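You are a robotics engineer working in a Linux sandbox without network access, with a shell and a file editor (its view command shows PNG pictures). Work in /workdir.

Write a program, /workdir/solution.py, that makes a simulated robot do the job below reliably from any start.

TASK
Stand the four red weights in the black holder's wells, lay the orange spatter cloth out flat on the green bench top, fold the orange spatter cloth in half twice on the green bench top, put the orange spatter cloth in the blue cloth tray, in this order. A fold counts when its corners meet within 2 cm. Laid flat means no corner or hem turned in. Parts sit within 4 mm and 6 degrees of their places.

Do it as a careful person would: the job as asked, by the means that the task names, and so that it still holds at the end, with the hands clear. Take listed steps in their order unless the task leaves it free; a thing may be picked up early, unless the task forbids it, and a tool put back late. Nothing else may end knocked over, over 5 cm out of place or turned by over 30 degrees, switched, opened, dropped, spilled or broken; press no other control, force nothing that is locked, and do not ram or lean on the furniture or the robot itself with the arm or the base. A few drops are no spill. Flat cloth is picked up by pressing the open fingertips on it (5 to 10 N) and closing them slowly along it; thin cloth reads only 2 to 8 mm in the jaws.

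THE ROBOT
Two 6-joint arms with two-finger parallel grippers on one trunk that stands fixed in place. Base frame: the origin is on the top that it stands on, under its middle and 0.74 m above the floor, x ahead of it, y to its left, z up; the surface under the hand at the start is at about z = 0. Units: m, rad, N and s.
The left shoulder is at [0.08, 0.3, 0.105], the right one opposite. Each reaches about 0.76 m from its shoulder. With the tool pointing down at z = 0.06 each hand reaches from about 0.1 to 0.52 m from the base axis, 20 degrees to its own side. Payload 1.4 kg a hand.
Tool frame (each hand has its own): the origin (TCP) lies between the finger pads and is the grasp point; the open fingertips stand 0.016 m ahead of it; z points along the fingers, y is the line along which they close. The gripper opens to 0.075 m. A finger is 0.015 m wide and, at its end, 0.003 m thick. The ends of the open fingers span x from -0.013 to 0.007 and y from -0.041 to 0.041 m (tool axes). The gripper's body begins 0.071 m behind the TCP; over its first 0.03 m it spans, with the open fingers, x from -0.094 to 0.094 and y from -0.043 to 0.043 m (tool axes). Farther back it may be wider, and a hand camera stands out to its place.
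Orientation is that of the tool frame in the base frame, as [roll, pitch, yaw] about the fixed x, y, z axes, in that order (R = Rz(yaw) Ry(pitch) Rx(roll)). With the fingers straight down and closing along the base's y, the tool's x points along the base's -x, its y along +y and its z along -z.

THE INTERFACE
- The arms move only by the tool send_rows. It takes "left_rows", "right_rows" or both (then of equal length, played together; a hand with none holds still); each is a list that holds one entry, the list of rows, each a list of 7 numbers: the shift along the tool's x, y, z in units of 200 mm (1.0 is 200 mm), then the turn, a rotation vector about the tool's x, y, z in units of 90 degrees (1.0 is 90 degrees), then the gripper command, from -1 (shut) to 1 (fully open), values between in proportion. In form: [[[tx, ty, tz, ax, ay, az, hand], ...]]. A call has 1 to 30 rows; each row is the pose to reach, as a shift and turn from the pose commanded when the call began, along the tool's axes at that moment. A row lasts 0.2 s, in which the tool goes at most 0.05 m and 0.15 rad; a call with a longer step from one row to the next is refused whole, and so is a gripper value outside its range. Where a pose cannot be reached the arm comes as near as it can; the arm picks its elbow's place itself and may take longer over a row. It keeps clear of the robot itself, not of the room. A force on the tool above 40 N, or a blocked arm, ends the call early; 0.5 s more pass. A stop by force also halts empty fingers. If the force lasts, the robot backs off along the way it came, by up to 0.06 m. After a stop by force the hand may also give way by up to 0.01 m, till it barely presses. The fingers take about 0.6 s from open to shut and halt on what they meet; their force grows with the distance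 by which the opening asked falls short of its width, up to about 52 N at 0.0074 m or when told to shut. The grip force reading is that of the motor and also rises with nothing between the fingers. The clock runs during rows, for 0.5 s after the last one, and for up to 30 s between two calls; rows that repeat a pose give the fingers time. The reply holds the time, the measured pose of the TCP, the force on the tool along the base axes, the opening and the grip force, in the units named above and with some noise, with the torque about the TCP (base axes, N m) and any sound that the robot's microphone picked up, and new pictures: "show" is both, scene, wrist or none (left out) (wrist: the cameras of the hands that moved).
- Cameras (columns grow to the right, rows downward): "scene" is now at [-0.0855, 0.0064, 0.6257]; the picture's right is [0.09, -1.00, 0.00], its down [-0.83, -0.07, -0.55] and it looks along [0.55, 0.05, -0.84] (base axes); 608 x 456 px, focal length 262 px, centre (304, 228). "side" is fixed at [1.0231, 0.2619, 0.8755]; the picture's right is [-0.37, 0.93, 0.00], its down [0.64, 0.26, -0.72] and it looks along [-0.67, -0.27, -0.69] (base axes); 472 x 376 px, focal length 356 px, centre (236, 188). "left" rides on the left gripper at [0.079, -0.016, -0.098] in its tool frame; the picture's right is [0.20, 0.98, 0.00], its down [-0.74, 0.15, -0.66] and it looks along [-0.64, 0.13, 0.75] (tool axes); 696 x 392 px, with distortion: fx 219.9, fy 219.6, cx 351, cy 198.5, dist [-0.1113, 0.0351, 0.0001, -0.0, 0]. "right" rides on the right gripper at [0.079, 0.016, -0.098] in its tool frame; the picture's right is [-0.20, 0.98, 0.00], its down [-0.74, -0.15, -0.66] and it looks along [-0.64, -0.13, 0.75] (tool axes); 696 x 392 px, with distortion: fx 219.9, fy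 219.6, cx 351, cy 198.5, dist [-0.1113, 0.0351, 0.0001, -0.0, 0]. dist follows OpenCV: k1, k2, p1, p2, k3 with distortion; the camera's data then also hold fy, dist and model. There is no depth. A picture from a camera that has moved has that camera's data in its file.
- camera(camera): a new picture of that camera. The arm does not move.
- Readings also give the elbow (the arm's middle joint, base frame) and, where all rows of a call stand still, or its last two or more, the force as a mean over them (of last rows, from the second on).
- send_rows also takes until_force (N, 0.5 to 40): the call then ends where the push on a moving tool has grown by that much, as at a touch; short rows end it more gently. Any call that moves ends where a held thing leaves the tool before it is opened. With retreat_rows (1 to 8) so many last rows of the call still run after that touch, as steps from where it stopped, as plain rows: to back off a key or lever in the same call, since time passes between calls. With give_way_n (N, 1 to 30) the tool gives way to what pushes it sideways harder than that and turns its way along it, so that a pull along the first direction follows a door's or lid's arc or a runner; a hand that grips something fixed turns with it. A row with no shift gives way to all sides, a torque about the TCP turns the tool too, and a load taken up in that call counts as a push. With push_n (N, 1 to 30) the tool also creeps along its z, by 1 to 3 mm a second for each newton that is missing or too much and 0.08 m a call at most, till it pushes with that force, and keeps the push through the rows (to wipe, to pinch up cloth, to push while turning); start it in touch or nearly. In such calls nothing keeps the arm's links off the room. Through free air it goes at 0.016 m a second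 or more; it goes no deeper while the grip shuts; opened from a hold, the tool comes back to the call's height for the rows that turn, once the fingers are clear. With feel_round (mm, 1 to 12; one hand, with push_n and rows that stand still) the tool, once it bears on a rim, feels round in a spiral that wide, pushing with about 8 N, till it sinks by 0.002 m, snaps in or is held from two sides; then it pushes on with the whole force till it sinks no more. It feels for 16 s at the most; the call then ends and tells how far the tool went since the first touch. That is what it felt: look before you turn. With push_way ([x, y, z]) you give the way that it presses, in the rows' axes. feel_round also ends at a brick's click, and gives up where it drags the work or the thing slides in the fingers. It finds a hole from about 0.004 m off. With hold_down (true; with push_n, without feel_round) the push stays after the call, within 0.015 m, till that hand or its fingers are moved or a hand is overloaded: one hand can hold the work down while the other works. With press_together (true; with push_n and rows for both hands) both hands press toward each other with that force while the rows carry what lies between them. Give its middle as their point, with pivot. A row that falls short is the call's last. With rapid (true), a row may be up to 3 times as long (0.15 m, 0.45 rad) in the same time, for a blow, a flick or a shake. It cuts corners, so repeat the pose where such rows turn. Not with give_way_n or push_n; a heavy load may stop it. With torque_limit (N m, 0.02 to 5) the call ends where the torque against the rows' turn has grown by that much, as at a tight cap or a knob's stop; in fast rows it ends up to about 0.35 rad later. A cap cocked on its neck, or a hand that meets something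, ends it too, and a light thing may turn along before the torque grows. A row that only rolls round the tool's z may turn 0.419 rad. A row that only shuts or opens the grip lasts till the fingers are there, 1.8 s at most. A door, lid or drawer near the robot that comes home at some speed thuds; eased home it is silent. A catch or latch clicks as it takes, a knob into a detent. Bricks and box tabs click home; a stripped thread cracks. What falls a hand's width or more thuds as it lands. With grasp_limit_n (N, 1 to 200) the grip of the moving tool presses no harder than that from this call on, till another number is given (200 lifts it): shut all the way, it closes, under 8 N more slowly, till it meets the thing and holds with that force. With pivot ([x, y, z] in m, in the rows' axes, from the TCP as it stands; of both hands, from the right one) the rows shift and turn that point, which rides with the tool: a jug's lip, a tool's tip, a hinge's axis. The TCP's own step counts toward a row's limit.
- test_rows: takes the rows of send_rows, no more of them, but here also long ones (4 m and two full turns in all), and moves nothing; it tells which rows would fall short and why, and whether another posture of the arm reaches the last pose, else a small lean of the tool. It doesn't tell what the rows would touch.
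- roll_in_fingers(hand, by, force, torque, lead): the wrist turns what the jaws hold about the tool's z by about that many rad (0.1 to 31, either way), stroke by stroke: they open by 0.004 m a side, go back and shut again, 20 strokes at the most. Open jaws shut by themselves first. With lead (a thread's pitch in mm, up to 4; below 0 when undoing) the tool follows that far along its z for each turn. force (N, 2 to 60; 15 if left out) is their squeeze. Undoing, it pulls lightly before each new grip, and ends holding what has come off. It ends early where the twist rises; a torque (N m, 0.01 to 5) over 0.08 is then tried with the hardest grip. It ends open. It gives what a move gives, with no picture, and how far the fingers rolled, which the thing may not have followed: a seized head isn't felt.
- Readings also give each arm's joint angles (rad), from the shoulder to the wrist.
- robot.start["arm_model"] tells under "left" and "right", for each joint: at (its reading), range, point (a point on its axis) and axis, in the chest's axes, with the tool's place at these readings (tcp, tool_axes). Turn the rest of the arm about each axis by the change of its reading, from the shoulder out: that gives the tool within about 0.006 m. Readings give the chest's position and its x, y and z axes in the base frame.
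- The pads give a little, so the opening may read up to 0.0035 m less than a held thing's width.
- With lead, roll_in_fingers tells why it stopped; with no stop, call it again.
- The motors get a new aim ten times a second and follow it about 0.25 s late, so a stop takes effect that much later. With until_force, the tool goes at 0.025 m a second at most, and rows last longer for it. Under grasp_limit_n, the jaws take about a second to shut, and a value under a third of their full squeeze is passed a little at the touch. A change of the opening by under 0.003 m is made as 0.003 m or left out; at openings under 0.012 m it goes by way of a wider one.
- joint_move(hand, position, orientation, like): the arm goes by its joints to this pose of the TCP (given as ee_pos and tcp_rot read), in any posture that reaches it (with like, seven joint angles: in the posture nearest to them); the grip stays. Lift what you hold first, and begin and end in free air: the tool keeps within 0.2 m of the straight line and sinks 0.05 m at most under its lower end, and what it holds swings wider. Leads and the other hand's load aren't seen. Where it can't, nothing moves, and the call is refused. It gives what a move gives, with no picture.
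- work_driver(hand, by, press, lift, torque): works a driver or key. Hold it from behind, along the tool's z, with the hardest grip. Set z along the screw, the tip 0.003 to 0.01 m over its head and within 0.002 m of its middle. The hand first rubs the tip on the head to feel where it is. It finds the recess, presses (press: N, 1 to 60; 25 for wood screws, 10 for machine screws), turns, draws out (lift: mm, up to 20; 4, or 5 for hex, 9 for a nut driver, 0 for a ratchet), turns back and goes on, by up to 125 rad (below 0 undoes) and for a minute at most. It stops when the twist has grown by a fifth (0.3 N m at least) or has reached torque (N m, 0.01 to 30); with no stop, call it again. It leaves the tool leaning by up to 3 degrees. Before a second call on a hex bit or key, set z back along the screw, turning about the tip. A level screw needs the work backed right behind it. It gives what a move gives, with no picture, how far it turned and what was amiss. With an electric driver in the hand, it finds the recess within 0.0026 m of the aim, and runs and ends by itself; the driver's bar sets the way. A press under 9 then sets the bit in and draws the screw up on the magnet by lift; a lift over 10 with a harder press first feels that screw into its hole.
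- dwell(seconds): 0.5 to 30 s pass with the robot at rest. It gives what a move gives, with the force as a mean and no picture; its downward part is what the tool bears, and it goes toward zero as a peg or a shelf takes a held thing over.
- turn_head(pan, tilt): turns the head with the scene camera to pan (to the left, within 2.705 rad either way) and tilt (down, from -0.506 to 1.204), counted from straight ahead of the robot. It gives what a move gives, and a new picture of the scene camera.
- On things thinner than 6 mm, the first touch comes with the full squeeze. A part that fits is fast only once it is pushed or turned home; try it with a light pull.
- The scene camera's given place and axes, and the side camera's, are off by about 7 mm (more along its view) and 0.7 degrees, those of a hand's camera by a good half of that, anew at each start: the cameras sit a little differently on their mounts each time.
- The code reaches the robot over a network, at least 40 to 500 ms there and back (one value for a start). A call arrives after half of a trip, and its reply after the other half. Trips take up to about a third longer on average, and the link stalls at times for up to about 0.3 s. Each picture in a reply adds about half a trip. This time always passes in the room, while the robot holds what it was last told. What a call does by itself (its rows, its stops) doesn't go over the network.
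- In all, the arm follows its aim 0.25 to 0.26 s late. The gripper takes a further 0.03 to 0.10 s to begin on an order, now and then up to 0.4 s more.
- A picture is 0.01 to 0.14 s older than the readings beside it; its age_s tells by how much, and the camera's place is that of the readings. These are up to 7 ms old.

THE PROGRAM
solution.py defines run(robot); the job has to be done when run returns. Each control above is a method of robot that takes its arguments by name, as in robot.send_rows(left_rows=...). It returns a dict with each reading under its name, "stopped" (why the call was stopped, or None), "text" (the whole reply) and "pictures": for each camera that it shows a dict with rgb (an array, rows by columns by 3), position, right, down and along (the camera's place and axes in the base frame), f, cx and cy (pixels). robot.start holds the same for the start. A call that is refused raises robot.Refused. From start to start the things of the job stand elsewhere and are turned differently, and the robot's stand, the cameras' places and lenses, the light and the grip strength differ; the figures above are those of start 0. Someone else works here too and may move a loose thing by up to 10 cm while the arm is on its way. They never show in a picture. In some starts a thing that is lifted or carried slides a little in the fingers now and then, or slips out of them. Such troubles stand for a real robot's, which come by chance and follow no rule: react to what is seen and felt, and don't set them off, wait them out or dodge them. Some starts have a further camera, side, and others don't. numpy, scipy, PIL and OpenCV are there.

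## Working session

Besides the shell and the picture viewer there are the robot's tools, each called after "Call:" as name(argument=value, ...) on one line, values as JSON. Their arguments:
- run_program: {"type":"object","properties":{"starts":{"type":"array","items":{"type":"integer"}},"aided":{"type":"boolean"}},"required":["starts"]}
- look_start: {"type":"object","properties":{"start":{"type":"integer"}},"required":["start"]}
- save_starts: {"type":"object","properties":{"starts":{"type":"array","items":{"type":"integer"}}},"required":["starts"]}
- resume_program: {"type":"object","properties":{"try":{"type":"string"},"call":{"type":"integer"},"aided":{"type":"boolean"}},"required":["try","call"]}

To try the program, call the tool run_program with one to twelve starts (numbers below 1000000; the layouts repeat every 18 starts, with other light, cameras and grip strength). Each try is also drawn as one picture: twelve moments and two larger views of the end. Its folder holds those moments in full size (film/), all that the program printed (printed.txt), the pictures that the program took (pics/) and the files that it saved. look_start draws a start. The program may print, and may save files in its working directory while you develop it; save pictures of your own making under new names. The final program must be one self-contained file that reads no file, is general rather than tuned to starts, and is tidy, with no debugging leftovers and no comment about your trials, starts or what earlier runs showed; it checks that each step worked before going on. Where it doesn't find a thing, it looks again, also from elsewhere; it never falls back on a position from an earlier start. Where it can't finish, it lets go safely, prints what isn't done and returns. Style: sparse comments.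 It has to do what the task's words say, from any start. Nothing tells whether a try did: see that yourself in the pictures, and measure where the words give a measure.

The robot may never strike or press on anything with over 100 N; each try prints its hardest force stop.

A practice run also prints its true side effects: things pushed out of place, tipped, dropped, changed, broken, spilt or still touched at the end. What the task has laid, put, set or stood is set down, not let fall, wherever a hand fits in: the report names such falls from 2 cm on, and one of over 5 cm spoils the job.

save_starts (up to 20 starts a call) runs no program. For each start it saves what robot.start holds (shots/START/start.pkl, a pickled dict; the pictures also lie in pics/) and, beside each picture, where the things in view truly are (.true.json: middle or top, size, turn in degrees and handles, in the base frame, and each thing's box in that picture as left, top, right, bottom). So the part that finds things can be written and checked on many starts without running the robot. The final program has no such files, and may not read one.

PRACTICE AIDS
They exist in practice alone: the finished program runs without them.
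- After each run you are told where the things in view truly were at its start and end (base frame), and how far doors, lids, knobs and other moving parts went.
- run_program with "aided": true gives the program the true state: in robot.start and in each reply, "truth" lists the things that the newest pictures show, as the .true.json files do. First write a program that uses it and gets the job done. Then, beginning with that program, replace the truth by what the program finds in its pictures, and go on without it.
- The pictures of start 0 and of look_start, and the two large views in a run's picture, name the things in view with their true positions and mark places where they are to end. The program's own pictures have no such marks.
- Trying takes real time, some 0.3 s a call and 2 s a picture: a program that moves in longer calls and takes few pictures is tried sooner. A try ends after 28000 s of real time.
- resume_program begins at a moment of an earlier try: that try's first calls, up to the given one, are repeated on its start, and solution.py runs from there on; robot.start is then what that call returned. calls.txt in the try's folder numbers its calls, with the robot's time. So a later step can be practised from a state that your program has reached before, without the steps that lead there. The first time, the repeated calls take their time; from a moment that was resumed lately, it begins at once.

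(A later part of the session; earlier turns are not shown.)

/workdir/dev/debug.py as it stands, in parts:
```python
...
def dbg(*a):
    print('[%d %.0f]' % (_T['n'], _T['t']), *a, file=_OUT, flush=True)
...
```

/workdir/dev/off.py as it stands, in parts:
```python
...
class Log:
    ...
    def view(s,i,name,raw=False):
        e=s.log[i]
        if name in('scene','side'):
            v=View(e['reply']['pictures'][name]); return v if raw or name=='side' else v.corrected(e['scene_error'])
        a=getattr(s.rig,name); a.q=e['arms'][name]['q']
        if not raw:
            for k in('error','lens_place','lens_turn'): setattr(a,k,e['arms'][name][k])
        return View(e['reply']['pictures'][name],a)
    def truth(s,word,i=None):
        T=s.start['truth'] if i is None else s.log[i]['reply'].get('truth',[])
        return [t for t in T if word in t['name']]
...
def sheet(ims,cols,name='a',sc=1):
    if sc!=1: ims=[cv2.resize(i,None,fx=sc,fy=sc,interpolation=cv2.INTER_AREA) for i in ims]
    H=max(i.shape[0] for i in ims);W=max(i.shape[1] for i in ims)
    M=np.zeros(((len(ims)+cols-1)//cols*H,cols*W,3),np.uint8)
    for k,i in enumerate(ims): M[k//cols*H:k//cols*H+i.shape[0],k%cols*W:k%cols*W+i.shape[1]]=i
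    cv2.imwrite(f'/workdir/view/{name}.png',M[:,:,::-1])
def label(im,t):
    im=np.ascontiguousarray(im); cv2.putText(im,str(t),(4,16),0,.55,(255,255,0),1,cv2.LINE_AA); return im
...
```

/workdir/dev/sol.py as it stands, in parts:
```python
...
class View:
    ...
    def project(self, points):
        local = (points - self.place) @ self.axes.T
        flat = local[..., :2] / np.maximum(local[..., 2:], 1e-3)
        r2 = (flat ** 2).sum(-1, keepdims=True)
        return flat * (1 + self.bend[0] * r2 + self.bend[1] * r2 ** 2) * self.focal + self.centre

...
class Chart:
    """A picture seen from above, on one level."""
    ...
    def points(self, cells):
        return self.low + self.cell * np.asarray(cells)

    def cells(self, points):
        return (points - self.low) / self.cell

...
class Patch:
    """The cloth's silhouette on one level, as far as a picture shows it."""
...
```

```bash
cd /workdir/runs; head -70 037_start119/dbg.txt | cut -c1-200; echo; head -60 037_start125/dbg.txt | cut -c1-200; cat ../dev/build.sh; ls ../dev
```

```text
[4 7]   fit [ 0.0116 -0.0027  0.0031 -0.0052 -0.0008 -0.0007  0.2596 -0.3614  0.0024  0.3575  0.268   0.0481] [80, 75, 56, 56]
[9 22]   fit [-0.0148 -0.0353  0.0014  0.0294  0.0428 -0.0746 -0.0002 -0.0024  0.0035  0.3575  0.2682  0.0466] [39, 24, 30, 33]
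[9 22]   fit [-0.0019 -0.0114  0.0074  0.0703  0.0209  0.0163  0.0015 -0.0043  0.0015  0.2595 -0.361   0.0034] [56, 52, 55, 66]
[9 22] CAL holder [ 0.2596 -0.3614  0.0024] tray [0.3575 0.268  0.0481] edge 0.542 [('left', [-0.8, -2.0, 0.1, 1.7, 2.4, -4.3]), ('right', [-0.1, -0.7, 0.4, 4.0, 1.2, 0.9])]
[11 28]   fit [ 0.2594 -0.3614 -0.0013] [80]
[11 28]   fit [0.3576 0.2679 0.0488] [75]
[11 28] > fetch [[ 0.2715 -0.2324] [[ 0.4511 -0.3397] [ 0.4412 -0.2455] [ 0.3984 -0.4396] [ 0.2715 -0.2324]]] 
[12 34]   fit [ 0.276  -0.2383  0.0011] [17]
[15 41] STOPPED stopped in row 10 (right hand): the held thing left the tool; the commanded pose is now the measured one
[15 41] !! Stopped stopped in row 10 (right hand): the held thing left the tool; the commanded pose is now the measured one
[15 41] RECOVER stopped in row 10 (right hand): the held thing left the tool; the commanded pose is now the measured one
[19 46]   fit [ 0.2594 -0.3614  0.0011] [80]
[19 46]   fit [0.3575 0.268  0.0467] [75]
[19 46] > fetch [[ 0.2219 -0.3266] [[ 0.4511 -0.34  ] [ 0.4413 -0.2461] [ 0.3984 -0.4388] [ 0.2219 -0.3266]]] 
[20 50] > check [view 3] 
[20 50]   fit [ 0.2607 -0.3612  0.0019 -0.0004] [58]
[20 50]   fit [ 0.2182 -0.3246] [9]
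[20 50] < check False
[20 50] > pull_out [[ 0.2204 -0.3247]] 
[26 64] STOPPED stopped in row 3 (right hand): the held thing left the tool; the commanded pose is now the measured one
[26 64] !! Stopped stopped in row 3 (right hand): the held thing left the tool; the commanded pose is now the measured one
[26 64] RECOVER stopped in row 3 (right hand): the held thing left the tool; the commanded pose is now the measured one
[30 70]   fit [ 0.2596 -0.3614  0.0027] [80]
[30 70]   fit [0.3576 0.2679 0.0473] [75]
[30 70] > fetch [[ 0.2219 -0.3266] [[ 0.4511 -0.3397] [ 0.4413 -0.2458] [ 0.3984 -0.4381] [ 0.2219 -0.3266]]] 
[31 73] > check [view 3] 
[31 73]   fit [ 0.261  -0.3613  0.0025 -0.0005] [64]
[31 73]   fit [ 0.2238 -0.3276] [5]
[31 73] < check False
[31 73] > pull_out [[ 0.2242 -0.3265]] 
[34 80] > set_aside [] 
[39 93]   fit [ 0.2595 -0.3614  0.0017] [80]
[39 93]   fit [0.3577 0.268  0.0447] [75]
[39 93] > fetch [[ 0.2788 -0.2431] [[ 0.4511 -0.3395] [ 0.4412 -0.2455] [ 0.3984 -0.4392] [ 0.2788 -0.2431]]] 
[40 98]   fit [ 0.2801 -0.2435  0.0043] [3]
[43 104] > seat [0] 
[44 107]   fit [ 0.2606 -0.3604 -0.0068  0.0004] [59]
[44 107]   fit [ 0.218  -0.4066  0.0203] [3]
[45 109]   fit [ 0.2605 -0.3605 -0.0065  0.0004] [59]
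[45 109]   fit [ 0.2212 -0.406   0.0213] [4]
[46 111] > straighten [] 
[48 117]   fit [ 0.2604 -0.3604 -0.0063  0.0004] [59]
[48 117]   fit [ 0.2185 -0.406   0.0224] [3]
[49 119] > straighten [] 
[51 126]   fit [ 0.2604 -0.3608 -0.0063  0.0001] [59]
[51 126]   fit [ 0.2203 -0.4056  0.0214] [5]
[52 128]   fit [ 0.2606 -0.3603 -0.0056  0.0004] [59]
[52 128]   fit [ 0.2186 -0.4074  0.023 ] [4]
[53 130]   fit [ 0.2604 -0.3606 -0.0059  0.0006] [60]
[53 130]   fit [ 0.2188 -0.4053  0.0226] [4]
[54 132] > straighten [] 
[55 136] > set_aside [] 
[60 146]   fit [ 0.2594 -0.3614  0.0013] [80]
[60 146]   fit [0.3575 0.2679 0.0465] [75]
[60 146] > fetch [[ 0.3984 -0.4384] [[ 0.4512 -0.3412] [ 0.4412 -0.2454] [ 0.3984 -0.4384] [ 0.3218 -0.5402]]] 
[61 150]   fit [ 0.402  -0.4423  0.0015] [18]
[64 158] > seat [3] 
[65 160]   fit [ 0.2599 -0.3626  0.0011 -0.0007] [56]
[65 160]   fit [ 0.2229 -0.3243  0.0219] [19]
[66 162]   fit [ 0.2603 -0.3622  0.0008 -0.0004] [56]
[66 162]   fit [ 0.2244 -0.3269  0.0208] [19]
[68 167] > check [view 3] 
[68 167]   fit [ 0.2593 -0.3605  0.0035 -0.0009] [61]
[68 167]   fit [ 0.223  -0.3262] [21]
[68 167] < check True
[70 170]   fit [ 0.2595 -0.3614  0.002 ] [80]
[70 170]   fit [0.3576 0.268  0.0459] [75]
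[70 170] > fetch [[ 0.3218 -0.5392] [[ 0.4511 -0.3395] [ 0.4412 -0.2453] [ 0.3218 -0.5392] [ 0.2186 -0.3213]]] 
[71 173]   fit [ 0.3268 -0.536  -0.0057] [10]
[74 180] STOPPED stopped in row 6 (right hand): the held thing left the tool; the commanded pose is now the measured one

[4 7]   fit [-0.0108 -0.0064  0.0002  0.0009 -0.004  -0.0004  0.3095 -0.3108  0.0025  0.3888  0.3801 -0.4815] [80, 77, 56, 56]
[9 23]   fit [-0.0337 -0.0068  0.0131  0.0364 -0.0407 -0.0815  0.0029  0.0052 -0.0007  0.3886  0.3796 -0.4857] [43, 24, 23, 57]
[9 23]   fit [-0.0091 -0.0207  0.0072  0.0339  0.012   0.0054  0.001  -0.0026  0.0038  0.3094 -0.3106  0.0038] [54, 49, 54, 68]
[9 23] CAL holder [ 0.3095 -0.3108  0.0025] tray [ 0.3888  0.3801 -0.4815] edge 0.592 [('left', [-1.9, -0.4, 0.8, 2.1, -2.3, -4.7]), ('right', [-0.5, -1.2, 0.4, 1.9, 0.7, 0.3])]
[11 28]   fit [ 0.3093 -0.3109 -0.0001] [80]
[11 28]   fit [ 0.3888  0.3801 -0.4815] [77]
[11 28] > fetch [[ 0.4252 -0.3156] [[ 0.5316 -0.3247] [ 0.4576 -0.4348] [ 0.4205 -0.184 ] [ 0.4252 -0.3156]]] 
[12 33]   fit [ 0.4315 -0.3201  0.0029] [19]
[15 39] > seat [3] 
[16 41]   fit [ 0.3103 -0.3127  0.0004  0.0017] [55]
[16 41]   fit [ 0.2728 -0.2752  0.0204] [20]
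[17 44]   fit [ 0.3104 -0.3122  0.0008  0.0015] [58]
[17 44]   fit [ 0.2761 -0.2764  0.0262] [20]
[19 48] > check [view 3] 
[19 48]   fit [ 0.3092 -0.3126 -0.0004  0.0017] [59]
[19 48]   fit [ 0.2729 -0.2767] [21]
[19 48] < check True
[21 52]   fit [ 0.3093 -0.3109  0.0012] [80]
[21 52]   fit [ 0.3888  0.3801 -0.482 ] [77]
[21 52] > fetch [[ 0.4205 -0.1838] [[ 0.5316 -0.3244] [ 0.4576 -0.4348] [ 0.4205 -0.1838] [ 0.2663 -0.2716]]] 
[22 58]   fit [ 0.431  -0.1895  0.003 ] [20]
[25 65] > seat [0] 
[26 67]   fit [ 0.3089 -0.3103 -0.0013  0.0008] [68]
[26 67]   fit [ 0.2729 -0.3475  0.024 ] [19]
[28 72] > check [view 0] 
[28 72]   fit [ 0.3084 -0.3099 -0.0015  0.0013] [74]
[28 72]   fit [ 0.2719 -0.3474] [21]
[28 72] < check True
[30 75]   fit [ 0.3093 -0.3109  0.0013] [80]
[30 75]   fit [ 0.3888  0.3801 -0.482 ] [77]
[30 75] > fetch [[ 0.4576 -0.4351] [[ 0.5316 -0.3241] [ 0.4576 -0.4351] [ 0.268  -0.2716] [ 0.2663 -0.3443]]] 
[31 79]   fit [ 0.458  -0.4394  0.0047] [18]
[34 86] SHORT right goal [ 0.3484 -0.274   0.0721] is [ 0.3734 -0.2746  0.0734]
[34 86] > seat [2] 
[35 88] SHORT right goal [ 0.3484 -0.274   0.0641] is [ 0.3647 -0.2744  0.0679]
[35 88]   fit [ 0.309  -0.3135  0.006   0.0028] [36]
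[35 88]   fit [ 0.3652 -0.2748  0.0268] [0]
[36 91]   fit [ 0.3102 -0.3124 -0.0014  0.0029] [47]
[36 91]   fit [ 0.3279 -0.277   0.0195] [1]
[37 93]   fit [ 0.3098 -0.3132  0.0031  0.0035] [41]
[37 93]   fit [ 0.347  -0.2751  0.0299] [0]
[38 95]   fit [ 0.3096 -0.3127  0.0018  0.0031] [41]
[38 95]   fit [ 0.3459 -0.2781  0.0269] [0]
[39 97]   fit [ 0.3099 -0.3135  0.0088  0.0031] [36]
[39 97]   fit [ 0.3481 -0.2748  0.0251] [0]
[40 100]   fit [ 0.3098 -0.3129  0.0069  0.0032] [38]
[40 100]   fit [ 0.3485 -0.2768  0.0244] [0]
[42 108] > check [view 2] 
[42 108]   fit [ 0.3089 -0.3131  0.006   0.0038] [40]
[42 108]   fit [ 0.3452 -0.2763] [0]
[42 108] < check False
[44 112]   fit [ 0.3094 -0.3109 -0.0001] [72]
[44 112]   fit [ 0.3887  0.3801 -0.4818] [77]
[44 112] > fetch [[ 0.3698 -0.2815] [[ 0.5316 -0.3241] [ 0.3698 -0.2815] [ 0.2663 -0.2716] [ 0.2663 -0.3443]]] 
[45 117] > check [view 2] 
[45 117]   fit [ 0.3068 -0.3102  0.0044  0.0084] [29]
[45 117]   fit [ 0.3432 -0.2735] [1]
[45 117] < check False
[45 117] > pull_out [[ 0.3695 -0.2772]] 
[56 141]   fit [ 0.3095 -0.3109 -0.0007] [71]
#!/bin/bash
cd /workdir; cat src/*.py > dev/sol.py
if [ -n "$1" ]; then cat src/*.py dev/debug.py "$@" > solution.py; else cat src/*.py > solution.py; fi
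python3 -m py_compile solution.py && date
_state.py
build.sh
cal.pkl
chain.py
cl.py
cs.sh
debug.py
e_all.py
e_c1.py
e_c10.py
e_c11.py
e_c12.py
e_c2.py
e_c3.py
e_c4.py
e_c5.py
e_c6.py
e_c7.py
e_c8.py
e_c9.py
e_cal.py
e_lim.py
e_map.py
e_map2.py
e_map3.py
e_p1.py
e_w.py
ed.py
kin.py
l.py
lay.py
lib0.py
mont.py
mt.py
off.py
resume.py
show.sh
sol.py
src_035
src_w_ok
sum.py
t1.py
t10.py
t2.py
t3.py
t4.py
t5.py
t6.py
t7.py
t8.py
t9.py
t_apex.py
t_bow.py
t_bow2.py
t_chk.py
t_chk2.py
t_col.py
t_corner.py
t_ctx.py
t_disc.py
t_dr.py
t_dr2.py
t_f1.py
t_f2.py
t_fake.py
t_grip.py
t_hand.py
t_heaps.py
t_hover.py
t_knot.py
t_m.py
t_m2.py
t_nc.py
t_off.py
t_plan.py
t_prof.py
t_sc.py
t_seat.py
t_seen.py
t_sheet.py
t_stop.py
t_stow.py
t_tips.py
trace.py
truths.py
vis0.py
```

```bash
cd /workdir/dev; cat debug.py | head -90; python3 - <<'E'
from off import *
for d,idx in (('037_start119',(11,12,19,20,31,40,44,71)),('037_start125',(30,31,35,36,42,44,45,56))):
    L=Log('../runs/'+d)
    for i,e in enumerate(L.log[:75]):
        T=[t for t in e['reply'].get('truth',[]) if 'weight' in t['name']]
        if i+1 in idx: print(d,i+1,list(e['reply'].get('pictures',{})),[(np.round(t['centre'],3).tolist(),t.get('tilt')) for t in T])
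E
```

```text
# ================================================================ development only
import pickle as _pk, time as _tm, traceback as _tb
_LOG = []; _OUT = open('dbg.txt', 'w'); _T = {'t': 0., 'truth': None, 'n': 0}
np.set_printoptions(suppress=True, linewidth=200, precision=4)
def dbg(*a):
    print('[%d %.0f]' % (_T['n'], _T['t']), *a, file=_OUT, flush=True)
def truth(word):
    return [t for t in (_T['truth'] or []) if word in t['name']]
def tcloth():
    t = truth('spatter')
    return (np.array(t[0]['own_corners']), t[0]['lies_open']) if t else (None, None)
_call = Rig.call
def _logged(self, name, **kw):
    r = _call(self, name, **kw)
    _T['n'] += 1; _T['t'] = r.get('t', _T['t'])
    if r.get('truth'): _T['truth'] = r['truth']
    st = {a.name: dict(q=a.q, goal_q=a.goal_q, error=a.error, lens_place=a.lens_place, lens_turn=a.lens_turn, way=a.way, aim=a.aim, jaw=a.jaw, press=a.press) for a in self.arms}
    _LOG.append(dict(n=_T['n'], name=name, kw={k: v for k, v in kw.items() if not k.endswith('_rows')}, reply=r, arms=st, scene_error=self.scene_error, wall=_tm.time()))
    if r.get('stopped'): dbg('STOPPED', r['stopped'])
    for k in r:
        if 'out of reach' in k: dbg('REACH', k[:5], r[k])
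    txt = r.get('text', '')
    for line in txt.split('\n'):
        if name not in ('camera', 'test_rows') and not line.startswith(('t:', 'left', 'right', 'chest', 'head', 'stopped')): dbg('TEXT', line)
    return r
Rig.call = _logged
def save_log(robot):
    _pk.dump(dict(start=robot.start, log=_LOG), open('log.pkl', 'wb'))
def guarded(f):
    def g(robot):
        _T['truth'] = robot.start.get('truth'); t0 = _tm.time()
        try:
            f(robot)
        except Exception:
            dbg(_tb.format_exc()); print(_tb.format_exc()[-400:])
        finally:
            dbg('real', round(_tm.time() - t0)); save_log(robot)
    return g
_BENCH = []
_binit = Bench.__init__
def _bi(self, rig): _binit(self, rig); _BENCH.append(self)
Bench.__init__ = _bi
_save = save_log
def save_log(robot):
    b = _BENCH[-1] if _BENCH else None
    extra = dict(holder=b.holder, tray=b.tray) if b else {}
    _pk.dump(dict(start=globals().get('_START', robot.start), log=_LOG, **extra), open('log.pkl', 'wb'))

_play = Rig.play
def _played(self, tracks, *a):
    try: _play(self, tracks, *a)
    finally:
        _LOG[-1]['after'] = {a.name: dict(q=a.q, goal_q=a.goal_q, error=a.error, lens_place=a.lens_place, lens_turn=a.lens_turn, way=a.way, aim=a.aim, jaw=a.jaw, press=a.press) for a in self.arms}
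    for a in tracks:
        if norm(a.pose[0] - a.goal[0]) > .014: dbg('SHORT', a.name, 'goal', a.goal[0], 'is', a.pose[0])
Rig.play = _played
def tag(t):
    _LOG[-1]['tag'] = '%d %s' % (_T['n'], t)
def snap(rig, t, cams=('scene',)):
    if not globals().get('SNAP', True): return
    views = rig.views
    for cam in cams:
        if cam == 'side' and 'side' not in globals().get('_START', rig.robot.start)['pictures']: continue
        rig.call('camera', camera=cam); tag(t)
    rig.views = views
    c, o = tcloth()
    if c is not None: dbg('   true', t, np.round(c, 3).tolist(), o)
def after(cls, name, f):
    g = getattr(cls, name)
    def h(self, *a, **k):
        r = g(self, *a, **k); f(self, r, *a, **k); return r
    setattr(cls, name, h)
def before(cls, name, f):
    g = getattr(cls, name)
    def h(self, *a, **k):
        f(self, *a, **k); return g(self, *a, **k)
    setattr(cls, name, h)
037_start119 11 ['scene'] [([0.453, -0.339, 0.023], 0), ([0.444, -0.246, 0.023], 0), ([0.274, -0.233, 0.023], 0), ([0.4, -0.439, 0.023], 0)]
037_start119 12 ['right'] [([0.453, -0.339, 0.023], 0), ([0.444, -0.246, 0.023], 0), ([0.274, -0.233, 0.023], 0), ([0.4, -0.439, 0.023], 0)]
037_start119 19 ['scene'] [([0.453, -0.339, 0.023], 0), ([0.444, -0.246, 0.023], 0), ([0.201, -0.319, 0.028], 81), ([0.4, -0.439, 0.023], 0)]
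037_start119 20 ['right'] [([0.453, -0.339, 0.023], 0), ([0.444, -0.246, 0.023], 0), ([0.201, -0.319, 0.028], 81), ([0.4, -0.439, 0.023], 0)]
037_start119 31 ['right'] [([0.453, -0.339, 0.023], 0), ([0.444, -0.246, 0.023], 0), ([0.212, -0.335, 0.027], 82), ([0.4, -0.439, 0.023], 0)]
037_start119 40 ['right'] [([0.453, -0.339, 0.023], 0), ([0.444, -0.246, 0.023], 0), ([0.276, -0.244, 0.02], 90), ([0.4, -0.439, 0.023], 0)]
037_start119 44 ['right'] [([0.453, -0.339, 0.023], 0), ([0.444, -0.246, 0.023], 0), ([0.21, -0.406, 0.036], 91), ([0.4, -0.439, 0.023], 0)]
037_start119 71 ['right'] [([0.453, -0.339, 0.023], 0), ([0.444, -0.246, 0.023], 0), ([0.309, -0.539, 0.017], 108), ([0.222, -0.324, 0.028], 0)]
037_start125 30 ['scene'] [([0.535, -0.324, 0.023], 0), ([0.272, -0.274, 0.028], 0), ([0.459, -0.435, 0.023], 0), ([0.272, -0.347, 0.028], 0)]
037_start125 31 ['right'] [([0.535, -0.324, 0.023], 0), ([0.272, -0.274, 0.028], 0), ([0.459, -0.435, 0.023], 0), ([0.272, -0.347, 0.028], 0)]
037_start125 35 ['right'] [([0.535, -0.324, 0.023], 0), ([0.272, -0.274, 0.028], 0), ([0.38, -0.27, 0.043], 57), ([0.272, -0.347, 0.028], 0)]
037_start125 36 ['right'] [([0.535, -0.324, 0.023], 0), ([0.272, -0.274, 0.028], 0), ([0.343, -0.276, 0.034], 59), ([0.272, -0.347, 0.028], 0)]
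037_start125 42 ['right'] [([0.535, -0.324, 0.023], 0), ([0.272, -0.274, 0.028], 0), ([0.352, -0.275, 0.027], 136), ([0.272, -0.347, 0.028], 0)]
037_start125 44 ['scene'] [([0.535, -0.324, 0.023], 0), ([0.272, -0.274, 0.028], 0), ([0.352, -0.275, 0.027], 136), ([0.272, -0.347, 0.028], 0)]
037_start125 45 ['right'] [([0.535, -0.324, 0.023], 0), ([0.272, -0.274, 0.028], 0), ([0.352, -0.275, 0.027], 136), ([0.272, -0.347, 0.028], 0)]
037_start125 56 ['scene'] [([0.535, -0.324, 0.023], 0), ([0.272, -0.274, 0.028], 0), ([0.348, -0.276, 0.026], 132), ([0.272, -0.347, 0.028], 0)]
```

```bash
cd /workdir/dev; python3 - <<'E'
from off import *
ims=[]
for d,idx in (('037_start119',(12,20,31,40,44,71)),('037_start125',(26,31,35,36,42,45))):
    L=Log('../runs/'+d)
    for i in idx:
        v=L.view(i-1,'right'); im=v.rgb[::-1,::-1][70:370,190:510].copy()
        ims.append(label(cv2.resize(im,None,fx=1.2,fy=1.2),d[-3:]+' %d'%i))
sheet(ims,4)
L=Log('../runs/037_start125')
for i in range(30,36):
    e=L.log[i]; r=e['reply']; print(i+1,e['name'],e['kw'],r['right_ee_pos'],r['right_width'],r['right_grip_force'],r['right_contact_force'],r.get('t'))
L=Log('../runs/037_start119')
for i in range(11,17):
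    e=L.log[i]; r=e['reply']; print(i+1,e['name'],e['kw'],r['right_ee_pos'],r['right_width'],r['right_grip_force'],r['right_contact_force'],r.get('t'))
print(L.log[14]['reply']['text'])
print(L.truth('weight')[0])
E
```

```text
31 send_rows {'show': 'wrist'} [0.4529, -0.4292, 0.0869] 0.0525 0.1 [-6.2, 1.4, -2.6] 79.1
32 send_rows {'show': 'none'} [0.4591, -0.4418, 0.0417] 0.0525 0.0 [0.3, 0.5, 1.6] 80.9
33 send_rows {'show': 'none'} [0.4589, -0.4419, 0.0406] 0.0211 48.6 [1.3, 0.1, 3.9] 83.3
34 send_rows {'show': 'none'} [0.3718, -0.2716, 0.0714] 0.0208 47.9 [7.2, 0.5, 2.1] 86.1
35 send_rows {'show': 'wrist'} [0.3631, -0.2714, 0.0658] 0.0208 48.2 [2.7, 0.7, 4.4] 88.3
36 send_rows {'show': 'wrist'} [0.3275, -0.2764, 0.0571] 0.0208 47.3 [0.4, 0.8, -0.4] 90.6
12 send_rows {'show': 'wrist'} [0.264, -0.2225, 0.0966] 0.052 0.0 [0.9, -0.7, 1.1] 33.5
13 send_rows {'show': 'none'} [0.2715, -0.2281, 0.0442] 0.052 0.1 [0.4, 1.1, 1.9] 35.4
14 send_rows {'show': 'none'} [0.2719, -0.2284, 0.0439] 0.021 55.4 [0.2, 1.0, 3.7] 37.6
15 send_rows {'show': 'none'} [0.2182, -0.4049, 0.0723] 0.0 43.0 [-0.1, 0.8, -0.2] 40.6
16 send_rows {'show': 'none'} [0.217, -0.404, 0.0994] 0.045 0.0 [0.4, 0.0, -2.4] 42.6
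17 send_rows {'show': 'none'} [0.0765, -0.5932, 0.1409] 0.045 0.0 [0.7, 3.5, -2.1] 45.2
t: 40.6
left_ee_pos: [0.1014, 0.6028, 0.1393]
left_tcp_rot: [-3.084, 0.201, -1.621]
left_contact_force: [-0.7, 0.1, 0.6]
left_wrist_torque: [0.02, 0.02, -0.01]
left_width: 0.075
left_grip_force: 0.1
left_joint angles: [-1.468, 0.106, 0.0, 1.642, 1.189, 1.524, 0.051]
left_elbow: [0.065, 0.348, 0.3679]
right_ee_pos: [0.2182, -0.4049, 0.0723]
right_tcp_rot: [3.129, 0.133, 2.62]
right_contact_force: [-0.1, 0.8, -0.2]
right_wrist_torque: [0.02, -0.01, 0.01]
right_width: 0.0
right_grip_force: 43.0
right_joint angles: [-0.588, -0.257, 0.0, 2.243, 1.023, 1.55, -0.066]
right_elbow: [0.0212, -0.2742, 0.3598]
right joints allow a turn about the tool's z of: [2.269, -2.094]
chest position: [-0.0, 0.0001, 0.1051]
chest axes: [[1.0, 0.0, 0.0], [0.0, 1.0, 0.0], [0.0, 0.0, 1.0]]
head pan, tilt: [0.002, 1.002]
stopped in row 10 (right hand): the held thing left the tool; the commanded pose is now the measured one
{'name': 'red cloth weight', 'centre': [0.453, -0.339, 0.023], 'size': [0.04, 0.04, 0.046], 'yaw': -57.0, 'tilt': 0, 'foot_top_z': [0.0, 0.046]}
```

View /workdir/view/a.png

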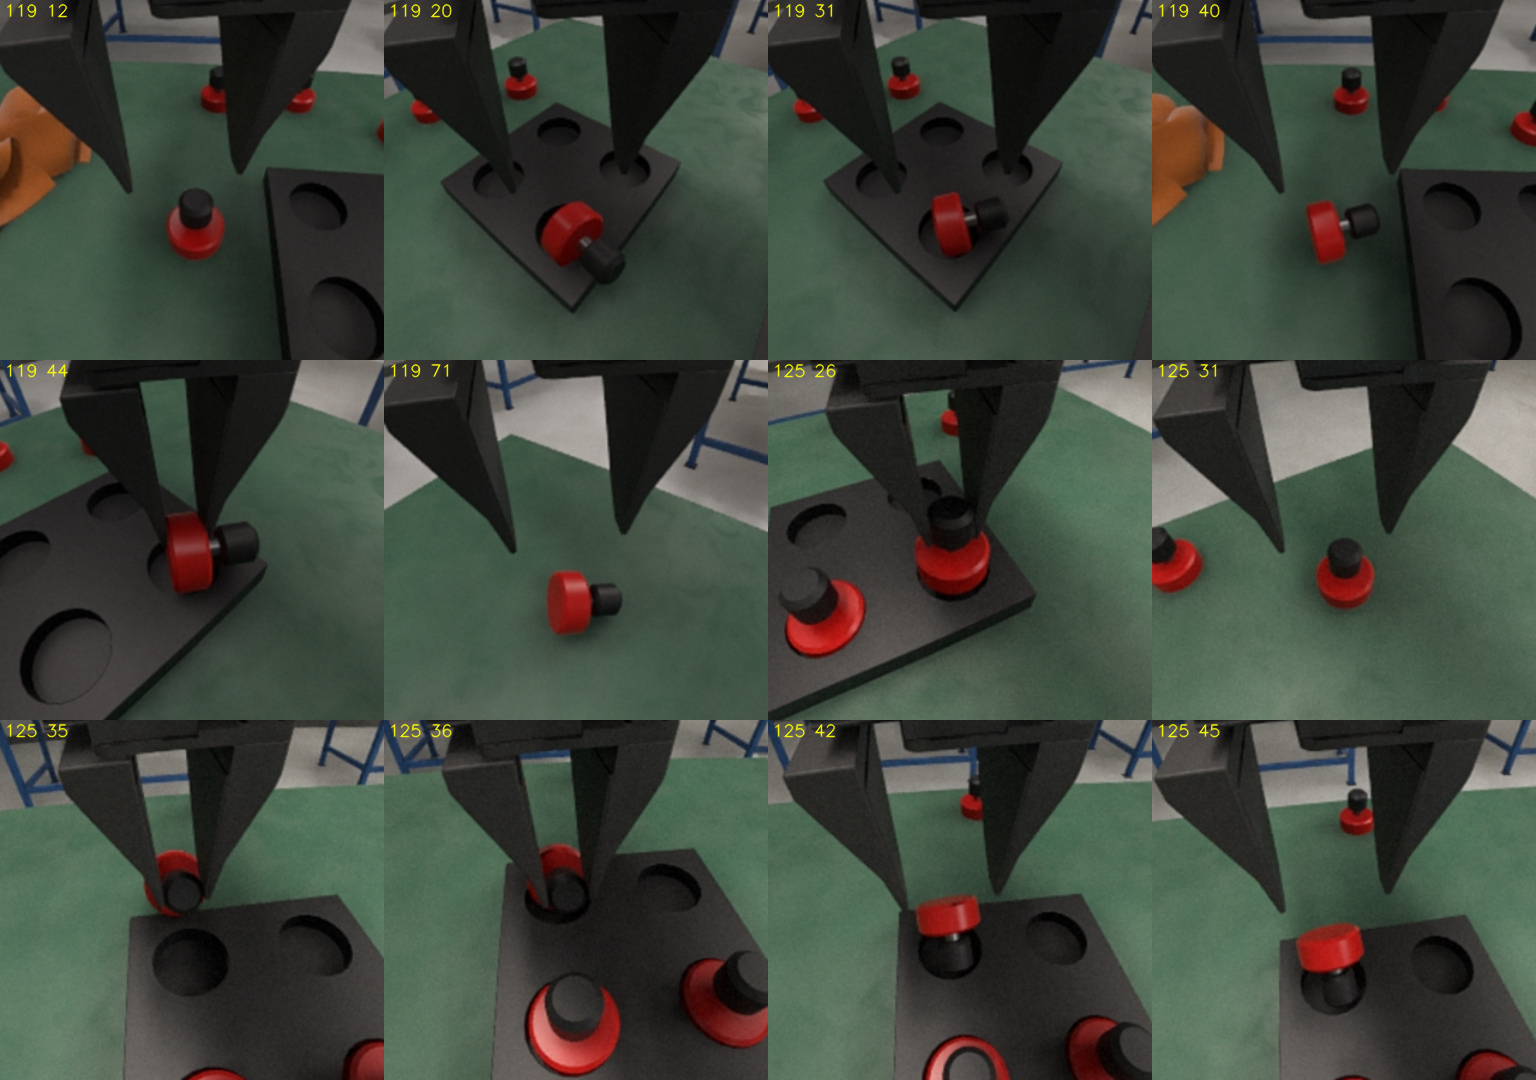

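```bash
cd /workdir/dev; for s in 110 120 111 113 122; do echo == $s; grep -E "TURNED|DRIFT|PRESSED|fold_once|Stopped|REACH|pinched|hanging" ../runs/037_start$s/dbg.txt | awk '/TURNED|DRIFT|fold_once|Stopped|REACH|pinched|hanging/ || f; /fold_once/{f=1} /hanging/{f=0}' | cut -c1-220; done; cat t_bow2.py
```

```text
== 110
[137 382]    DRIFT [-0.0046 -0.0082] cloth only [-0.0046 -0.0082] hand [0.3681 0.1902 0.0647]
[137 382]    TURNED 2 6
[137 382]    TURNED 3 21
[137 382]    DRIFT [-0.0029  0.0032] cloth only [-0.0133  0.0033] hand [ 0.3787 -0.1736  0.0644]
[137 382]    TURNED 0 1
[137 382]    TURNED 1 7
== 120
[89 249] REACH right row 1 (row 1: the arm can't take that pose from this posture; short by 0.0 m and 0.07 rad)
[89 249] !! Stopped right hand out of reach, approached as far as the arm can
[99 275] REACH right row 1 (row 1: the arm can't take that pose from this posture; short by 0.0 m and 0.087 rad)
[99 275] !! Stopped right hand out of reach, approached as far as the arm can
[110 303] !! Stopped the cloth is not in the fingers
[112 311] !! Stopped no second corner could be taken
[202 579]    DRIFT [-0.0017 -0.003 ] cloth only [-0.0115 -0.0034] hand [0.3661 0.1709 0.0625]
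[202 579]    TURNED 2 2
[202 579]    TURNED 3 9
[202 579]    DRIFT [-0.0063  0.0028] cloth only [-0.0092  0.0031] hand [ 0.3647 -0.1968  0.0635]
[202 579]    TURNED 0 3
[202 579]    TURNED 1 1
== 111
[160 427]    DRIFT [-0.0027 -0.0022] cloth only [-0.0027 -0.0022] hand [0.3281 0.1722 0.0631]
[160 427]    TURNED 2 5
[160 427]    TURNED 3 6
[160 427]    DRIFT [-0.004   0.0024] cloth only [-0.004   0.0024] hand [ 0.3224 -0.1884  0.0637]
[160 427]    TURNED 0 9
[160 427]    TURNED 1 3
[160 427] > fold_once [. .] 
[164 436]    PRESSED left miss [ 2.2 -0.5] aim shift [1.4 1.5]
[164 436]    PRESSED right miss [1.4 0.3] aim shift [ 0.4 -0.9]
[169 441]    true pinched [[0.141, 0.206, 0.006], [0.131, -0.207, 0.001], [0.508, -0.216, 0.001], [0.518, 0.2, 0.001]] 0.91
[171 445]    true hanging [[0.38, 0.203, 0.062], [0.376, -0.205, 0.061], [0.377, -0.208, 0.061], [0.389, 0.201, 0.068]] 0.1
[174 457] REACH right row 5 (row 5: the arm would meet the robot's body; short by 0.011 m and 0.017 rad)
[174 457] !! Stopped right hand out of reach, approached as far as the arm can
== 113
[86 233] !! Stopped out of reach
[88 235] !! Stopped out of reach
[90 238] !! Stopped out of reach
[91 241] !! Stopped no second corner could be taken
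[151 418]    DRIFT [-0.0121 -0.0096] cloth only [-0.0161 -0.0099] hand [0.379  0.117  0.0644]
[151 418]    TURNED 2 4
[151 418]    TURNED 3 0
[151 418]    DRIFT [-0.0078  0.0098] cloth only [0.     0.0098] hand [ 0.3739 -0.2495  0.0637]
[151 418]    TURNED 0 6
[151 418]    TURNED 1 4
[151 418] > fold_once [. .] 
[154 425]    PRESSED left miss [ 1.1 -1.2] aim shift [3.  1.6]
[154 425]    PRESSED right miss [ 2.2 -1.4] aim shift [0. 0.]
[159 431]    true pinched [[0.575, 0.135, 0.005], [0.555, -0.275, 0.001], [0.192, -0.277, 0.001], [0.196, 0.139, 0.004]] 0.89
[161 435]    true hanging [[0.46, 0.132, 0.046], [0.432, -0.277, 0.058], [0.397, -0.279, 0.076], [0.438, 0.134, 0.071]] 0.09
[196 537] !! Stopped out of reach
[198 540] !! Stopped out of reach
[200 543] !! Stopped out of reach
[201 546] !! Stopped no second corner could be taken
== 122
[46 128] !! Stopped stopped in row 7 (right hand): the held thing left the tool; the commanded pose is now the measured one
[108 283] REACH left  row 2 (row 2: joint 3 at its end (1 is at the shoulder); short by 0.006 m and 0.07 rad)
[108 283] !! Stopped left hand out of reach, approached as far as the arm can
[146 413]    DRIFT [-0.0093 -0.0078] cloth only [-0.0123 -0.0083] hand [0.3705 0.0957 0.0662]
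[146 413]    TURNED 2 2
[146 413]    TURNED 3 1
[146 413]    DRIFT [-0.0034  0.0083] cloth only [-0.0038  0.0083] hand [ 0.3662 -0.2702  0.0636]
[146 413]    TURNED 0 5
[146 413]    TURNED 1 1
[146 413] > fold_once [. .] 
[150 423]    PRESSED left miss [ 1.6 -0.3] aim shift [0.2 0.8]
[150 423]    PRESSED right miss [ 0.6 -0.2] aim shift [ 1.3 -2.1]
[155 429]    true pinched [[0.178, -0.298, 0.003], [0.556, -0.296, 0.001], [0.563, 0.121, 0.003], [0.187, 0.119, 0.001]] 0.92
[157 433]    true hanging [[0.421, -0.297, 0.06], [0.422, -0.303, 0.067], [0.432, 0.107, 0.051], [0.438, 0.115, 0.075]] 0.1
[216 610]    DRIFT [-0.01   -0.0082] cloth only [-0.0139 -0.0085] hand [0.3789 0.094  0.0653]
[216 610]    TURNED 2 0
[216 610]    TURNED 3 3
[216 610]    DRIFT [0.0015 0.0081] cloth only [0.0016 0.0081] hand [ 0.3756 -0.2726  0.0633]
[216 610]    TURNED 0 10
[216 610]    TURNED 1 1
from t_bow import *
ims=[]
for d,n in [('032_start0',126),('032_start1',259),('032_start17',246),('032_start4',109),('032_start6',203),('032_start6',244),('032_start7',103),('032_start7',122),('032_start7',287),('032_start7',307),('032_start7',322),('032_start8',234),('032_start8',388),('032_start8',412),('032_start9',219)]:
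    L=Log('/workdir/runs/'+d); i=[i for i,e in enumerate(L.log) if e['n']==n][0]
    v=L.view(i,'scene'); p=Patch(v); S=Sheet(v,p)
    x=fit_outlines(lambda x:[(v,outline(x))],np.r_[S.corners.ravel(),np.zeros(4)],np.r_[[.01]*8,[.006]*4],(4,3,2))[0]
    o=outline(x,n=100)[1][:,:2]; k=x[:8].reshape(4,2)
    g=norm(o[:,None]-p.rim); inner=norm(o[:,None]-k).min(1)>.035
    hem=max(g.min(0).max(),g.min(1)[inner].max())
    ch=Chart(v,.002,.0015,S.centre-.24,S.centre+.24); im=cv2.remap(v.rgb,ch.pixels,None,cv2.INTER_CUBIC)
    im=np.clip(im*(130/np.median(im[...,1])),0,255).astype(np.uint8)
    for q in ch.cells(o[::4]): cv2.circle(im,tuple(np.round(q).astype(int)),0,(0,0,255),-1)
    T=[t for t in L.log[i]['reply']['truth'] if 'spatter' in t['name']][0]
    for q in ch.cells(np.array(T['own_corners'])[:,:2]): cv2.circle(im,tuple(np.round(q).astype(int)),2,(255,255,255),-1)
    im=np.ascontiguousarray(im.transpose(1,0,2)[::-1,::-1])
    ims.append(label(im,'%s/%d o%.2f hem%.0f a%.3f'%(d[9:],n,T['lies_open'],1000*hem,p.area/CLOTH_SIDE**2)))
sheet(ims,5)
```

```bash
cd /workdir/dev; cat > t_top.py <<'E'
"""top views of the scene pictures: t_top.py RUN start:call ..."""
from off import *
def top(d,n,half=.25,cell=.0016):
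    L=Log('/workdir/runs/'+d); i=[i for i,e in enumerate(L.log) if e['n']==n][0]
    v=L.view(i,'scene'); p=Patch(v); c=np.array([.36,np.percentile(p.points[:,1],[2,98]).mean()])
    ch=Chart(v,.002,cell,c-half,c+half); im=cv2.remap(v.rgb,ch.pixels,None,cv2.INTER_CUBIC)
    im=np.clip(im*(130/np.median(im[...,1])),0,255).astype(np.uint8)
    T=[t for t in L.log[i]['reply'].get('truth',[]) if 'spatter' in t['name']]
    if T:
        for q in ch.cells(np.array(T[0]['own_corners'])[:,:2]): cv2.circle(im,tuple(np.round(q).astype(int)),2,(255,255,255),-1)
    im=np.ascontiguousarray(im.transpose(1,0,2)[::-1,::-1])
    return label(im,'%s/%d %s'%(d[9:],n,'o%.2f'%T[0]['lies_open'] if T else ''))
if __name__=='__main__':
    sheet([top('%s_start%s'%(sys.argv[1],a.split(':')[0]),int(a.split(':')[1])) for a in sys.argv[2:]],5)
E
python3 t_top.py 037 110:106 110:131 110:159 111:106 111:158 118:176 118:200 120:174 120:196 121:121 121:148 121:174 122:119 123:186 124:221
```

```text
(no output)
```

View /workdir/view/a.png

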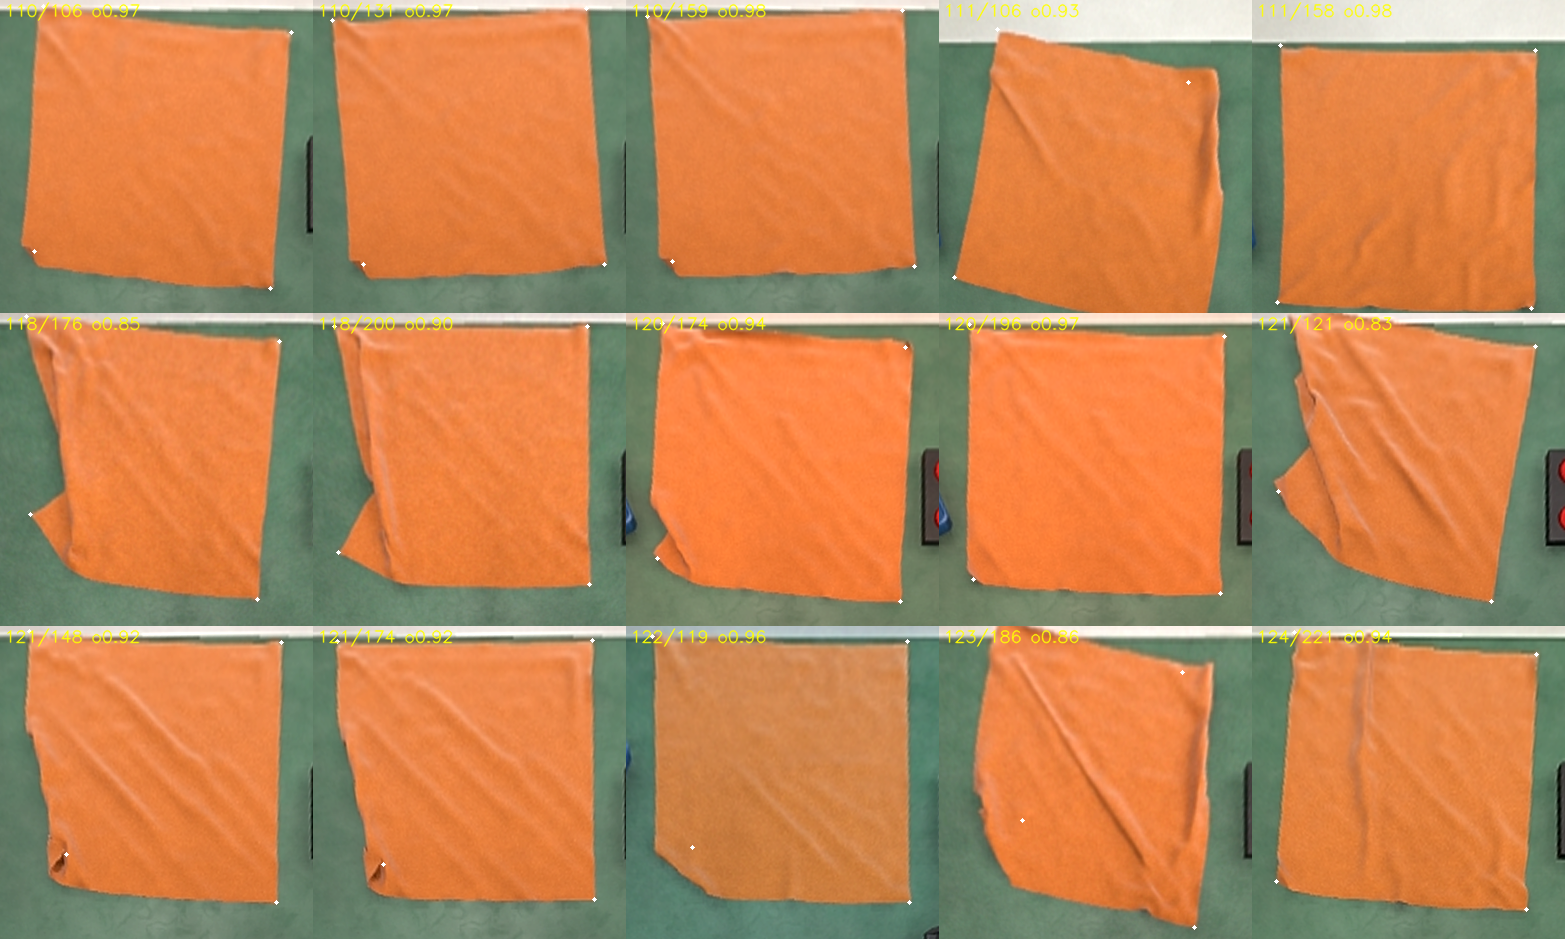

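```bash
cd /workdir/dev; for s in 110 118 120 121 122 123 124; do echo == $s; python3 - $s <<'E'
import sys,re,numpy as np
out=[]
for l in open('/workdir/runs/037_start%s/dbg.txt'%sys.argv[1]):
    n=l.split()[0][1:] if l.startswith('[') else ''
    if 'PINCH' in l:
        d=np.array(re.findall(r'\[([^\[\]]*)\]\s*$',l)[0].split(),float); o=np.argsort(d)
        out.append('%s:%s c%d@%d(c%d@%d)'%(n,l.split()[3][0],o[0],1000*d[o[0]],o[1],1000*d[o[1]]))
    elif '> take_apex' in l: out.append('APEX')
    elif '> lay_out' in l: out.append('LAY')
    elif 'TRUE' in l:
        c=np.array(eval(l.split('TRUE')[1].split(']]')[0]+']]')); 
        if float(l.split(']]')[1].split()[0])>.8: out.append('nearleft=c%d\n'%np.argmax(c[:,1]-c[:,0]))
    elif 'held' in l and out and ':' in out[-1] and 'w' not in out[-1]: out[-1]+=' w'+','.join(re.findall(r'0\.\d+',l))
print(' '.join(out).replace('\n nearleft',' nl'))
E
done; cat t_knot.py | head -30
```

```text
== 110
57:l c2@41(c1@197) w0.0024 66:r c0@27(c1@238) w0.0029 APEX 84:r c1@3(c3@63) w0.0022 LAY nearleft=c3 nl=c3
 111:l c2@16(c3@377) 111:r c1@14(c2@397) w0.0022,0.0022 LAY nearleft=c3 nl=c3 nl=c3
 139:l c2@16(c3@379) 139:r c1@9(c0@403) w0.0026,0.0022 LAY nearleft=c3 nl=c3 nl=c3
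 164:l c2@18(c3@377) 164:r c1@7(c0@404) w0.0019,0.0022 LAY nearleft=c3 nl=c3
 189:l c2@26(c3@370) w0.0026 199:r c0@38(c1@208) w0.0029 APEX 218:r c1@34(c3@60) w0.0014 LAY
== 118
53:l c2@47(c1@184) w0.0024 62:r c0@34(c3@172) w0.0024 APEX 83:r c1@11(c3@35) w0.0357 93:r c1@18(c3@41) w0.0357 103:r c1@22(c3@41) w0.0354 120:l c2@34(c0@131) w0.0024 130:r c0@43(c3@210) w0.0027 APEX 150:r c1@5(c3@13) w0.0018 LAY nearleft=c3 nl=c3
 181:l c2@30(c3@298) 181:r c1@17(c2@398) w0.0021,0.0021 LAY nearleft=c3 nl=c3
 205:l c2@29(c3@348) 205:r c1@15(c2@397) w0.0417,0.042 nearleft=c3 nl=c3
 219:l c3@28(c2@345) 219:r c0@24(c3@392) w0.0024,0.0024 LAY
== 120
55:l c2@39(c1@190) w0.0029 64:r c0@44(c1@126) w0.0022 APEX 84:r c1@8(c3@64) w0.0025 94:r c1@18(c3@60) w0.0025 104:r c1@26(c3@54) w0.0356 121:l c2@38(c0@159) w0.0034 131:r c0@41(c3@155) w0.0022 APEX 151:r c1@20(c3@47) w0.0018 LAY nearleft=c3
 175:l c2@16(c3@362) 175:r c1@3(c2@394) w0.0019,0.0018 LAY nearleft=c3 nl=c3 nl=c3
 203:l c2@19(c3@392) 203:r c1@25(c2@394) w0.0021,0.0022 LAY nearleft=c3

== 121
65:l c2@55(c3@156) w0.0035 76:r c0@20(c1@131) w0.0016 APEX 97:r c1@8(c3@41) w0.002 LAY nearleft=c3 nl=c3
 127:l c2@39(c3@270) 127:r c1@14(c2@394) w0.0016,0.0023 LAY nearleft=c3 nl=c3
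 153:l c2@25(c3@341) 153:r c1@26(c2@386) w0.0023,0.002 LAY nearleft=c3 nl=c3
 179:l c2@27(c3@341) 179:r c1@29(c2@387) w0.0421,0.0417 nearleft=c3
 190:r c0@36(c3@322) w0.0023 200:l c2@48(c3@225) w0.0023 208:l c2@48(c3@221) w0.002 APEX 228:r c1@8(c3@54) w0.0008 LAY
== 122
62:l c2@46(c1@209) w0.0031 71:r c0@34(c3@116) w0.0022 APEX 92:r c3@17(c1@23) w0.0011 LAY nearleft=c3
 120:l c2@24(c3@336) 120:r c1@15(c2@401) w0.0022,0.0022 LAY nearleft=c3 nl=c3 nl=c3
 146:l c3@205(c2@209) 146:r c0@206(c1@211) w0.0024,0.0022 164:l c2@26(c3@28) w0.0024 174:r c0@24(c3@190) w0.0022 APEX 194:r c3@29(c1@31) w0.0018 LAY nearleft=c3
 217:l c2@31(c1@387) 217:r c1@10(c0@403) w0.0022,0.0022 LAY
== 123
56:l c2@42(c1@199) w0.0035 65:r c0@36(c1@155) w0.0023 APEX 83:r c1@40(c3@98) w0.0016 LAY 113:l c2@42(c1@139) w0.0027 123:r c0@41(c1@136) w0.0043 141:l c2@38(c1@164) w0.0027 APEX 161:r c3@13(c1@23) w0.0023 LAY nearleft=c3
 187:r c0@38(c3@291) w0.0023 197:l c2@27(c1@180) w0.0027 APEX 216:r c1@16(c3@52) w0.0359 226:r c1@8(c3@46) w0.002 LAY
== 124
55:l c3@36(c0@48) w0.0017 66:r c2@36(c3@111) w0.0021 APEX 87:r c3@9(c1@14) w0.0019 LAY 116:l c2@39(c3@105) w0.0017 127:r c0@25(c1@207) w0.0029 APEX 146:r c3@21(c1@54) w0.0021 LAY 168:l c0@30(c3@175) w0.003 177:r c2@31(c1@195) w0.0019 APEX 198:r c3@18(c1@49) w0.0015 LAY nearleft=c1
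 222:l c1@19(c0@387) 222:r c2@23(c1@386) w0.0019,0.0019 LAY
from off import *
def crops(d,k,cams=('left','right','scene'),lo=0,hi=9999):
    L=Log('/workdir/runs/'+d); ims=[]
    for i,e in enumerate(L.log):
        T=[t for t in e['reply'].get('truth',[]) if 'spatter' in t['name']]
        if not T or not lo<=e['n']<=hi: continue
        c=np.array(T[0]['own_corners'][k])
        for cam in e['reply'].get('pictures',{}):
            if cam not in cams: continue
            v=L.view(i,cam); u=v.project(c); dist=norm(c-v.place)
            if cam!='scene' and (dist>.33 or (c-v.place)@v.axes[2]<.03): continue
            r=int(.05*v.focal[0]/max((c-v.place)@v.axes[2],.05)); o=np.round(u).astype(int)-r
            if not(5<u[0]<v.rgb.shape[1]-5 and 5<u[1]<v.rgb.shape[0]-5): continue
            im=cv2.warpAffine(v.rgb,np.array([[100/r,0,-o[0]*100/r],[0,100/r,-o[1]*100/r]]),(200,200),flags=cv2.INTER_CUBIC)
            im=np.clip(im*(200/np.percentile(im[...,0],90)),0,255).astype(np.uint8); cv2.circle(im,(100,100),2,(255,255,255),-1)
            if cam!='scene': im=im[::-1,::-1]
            ims.append(label(im,'%s c%d %d %s z%d'%(d.split('start')[1],k,e['n'],cam[0],c[2]*1000)))
    return ims
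if __name__=='__main__':
    ims=[]
    for a in sys.argv[1:]:
        d,k,lo,hi=a.split(':'); r=crops(d,int(k),lo=int(lo),hi=int(hi)); ims+=r+[np.zeros((2,2,3),np.uint8)]*(-len(r)%9)
    sheet(ims,9)
```

```bash
cd /workdir/dev; python3 - <<'E'
from off import *
ims=[]
for d,lo,hi in (('037_start110',50,106),('037_start121',60,121),('037_start122',58,119)):
    L=Log('../runs/'+d); row=[]
    for i,e in enumerate(L.log):
        if not lo<=e['n']<=hi or 'scene' not in e['reply'].get('pictures',{}): continue
        v=L.view(i,'scene'); T=[t for t in e['reply'].get('truth',[]) if 'spatter' in t['name']]
        im=v.rgb.copy(); im=np.clip(im*(120/max(np.median(im[...,1]),60)),0,255).astype(np.uint8)
        box=(164,70,464,370); k=260/300
        im=cv2.resize(im[box[1]:box[3],box[0]:box[2]],None,fx=k,fy=k,interpolation=cv2.INTER_AREA)
        if T:
            for j,p in enumerate(v.project(np.array(T[0]['own_corners']))):
                q=((p-box[:2]+.5)*k).astype(int); cv2.circle(im,tuple(q),1,(255,255,255),-1); cv2.putText(im,str(j),tuple(q+[3,-3]),0,.4,(255,255,255),1)
        row.append(label(im,'%s %s'%(d[-3:],e.get('tag',e['n']))))
    print(len(row)); ims+=row[:7]+[np.zeros((2,2,3),np.uint8)]*(7-len(row[:7]))
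sheet(ims,7)
E
```

```text
9
10
9
```

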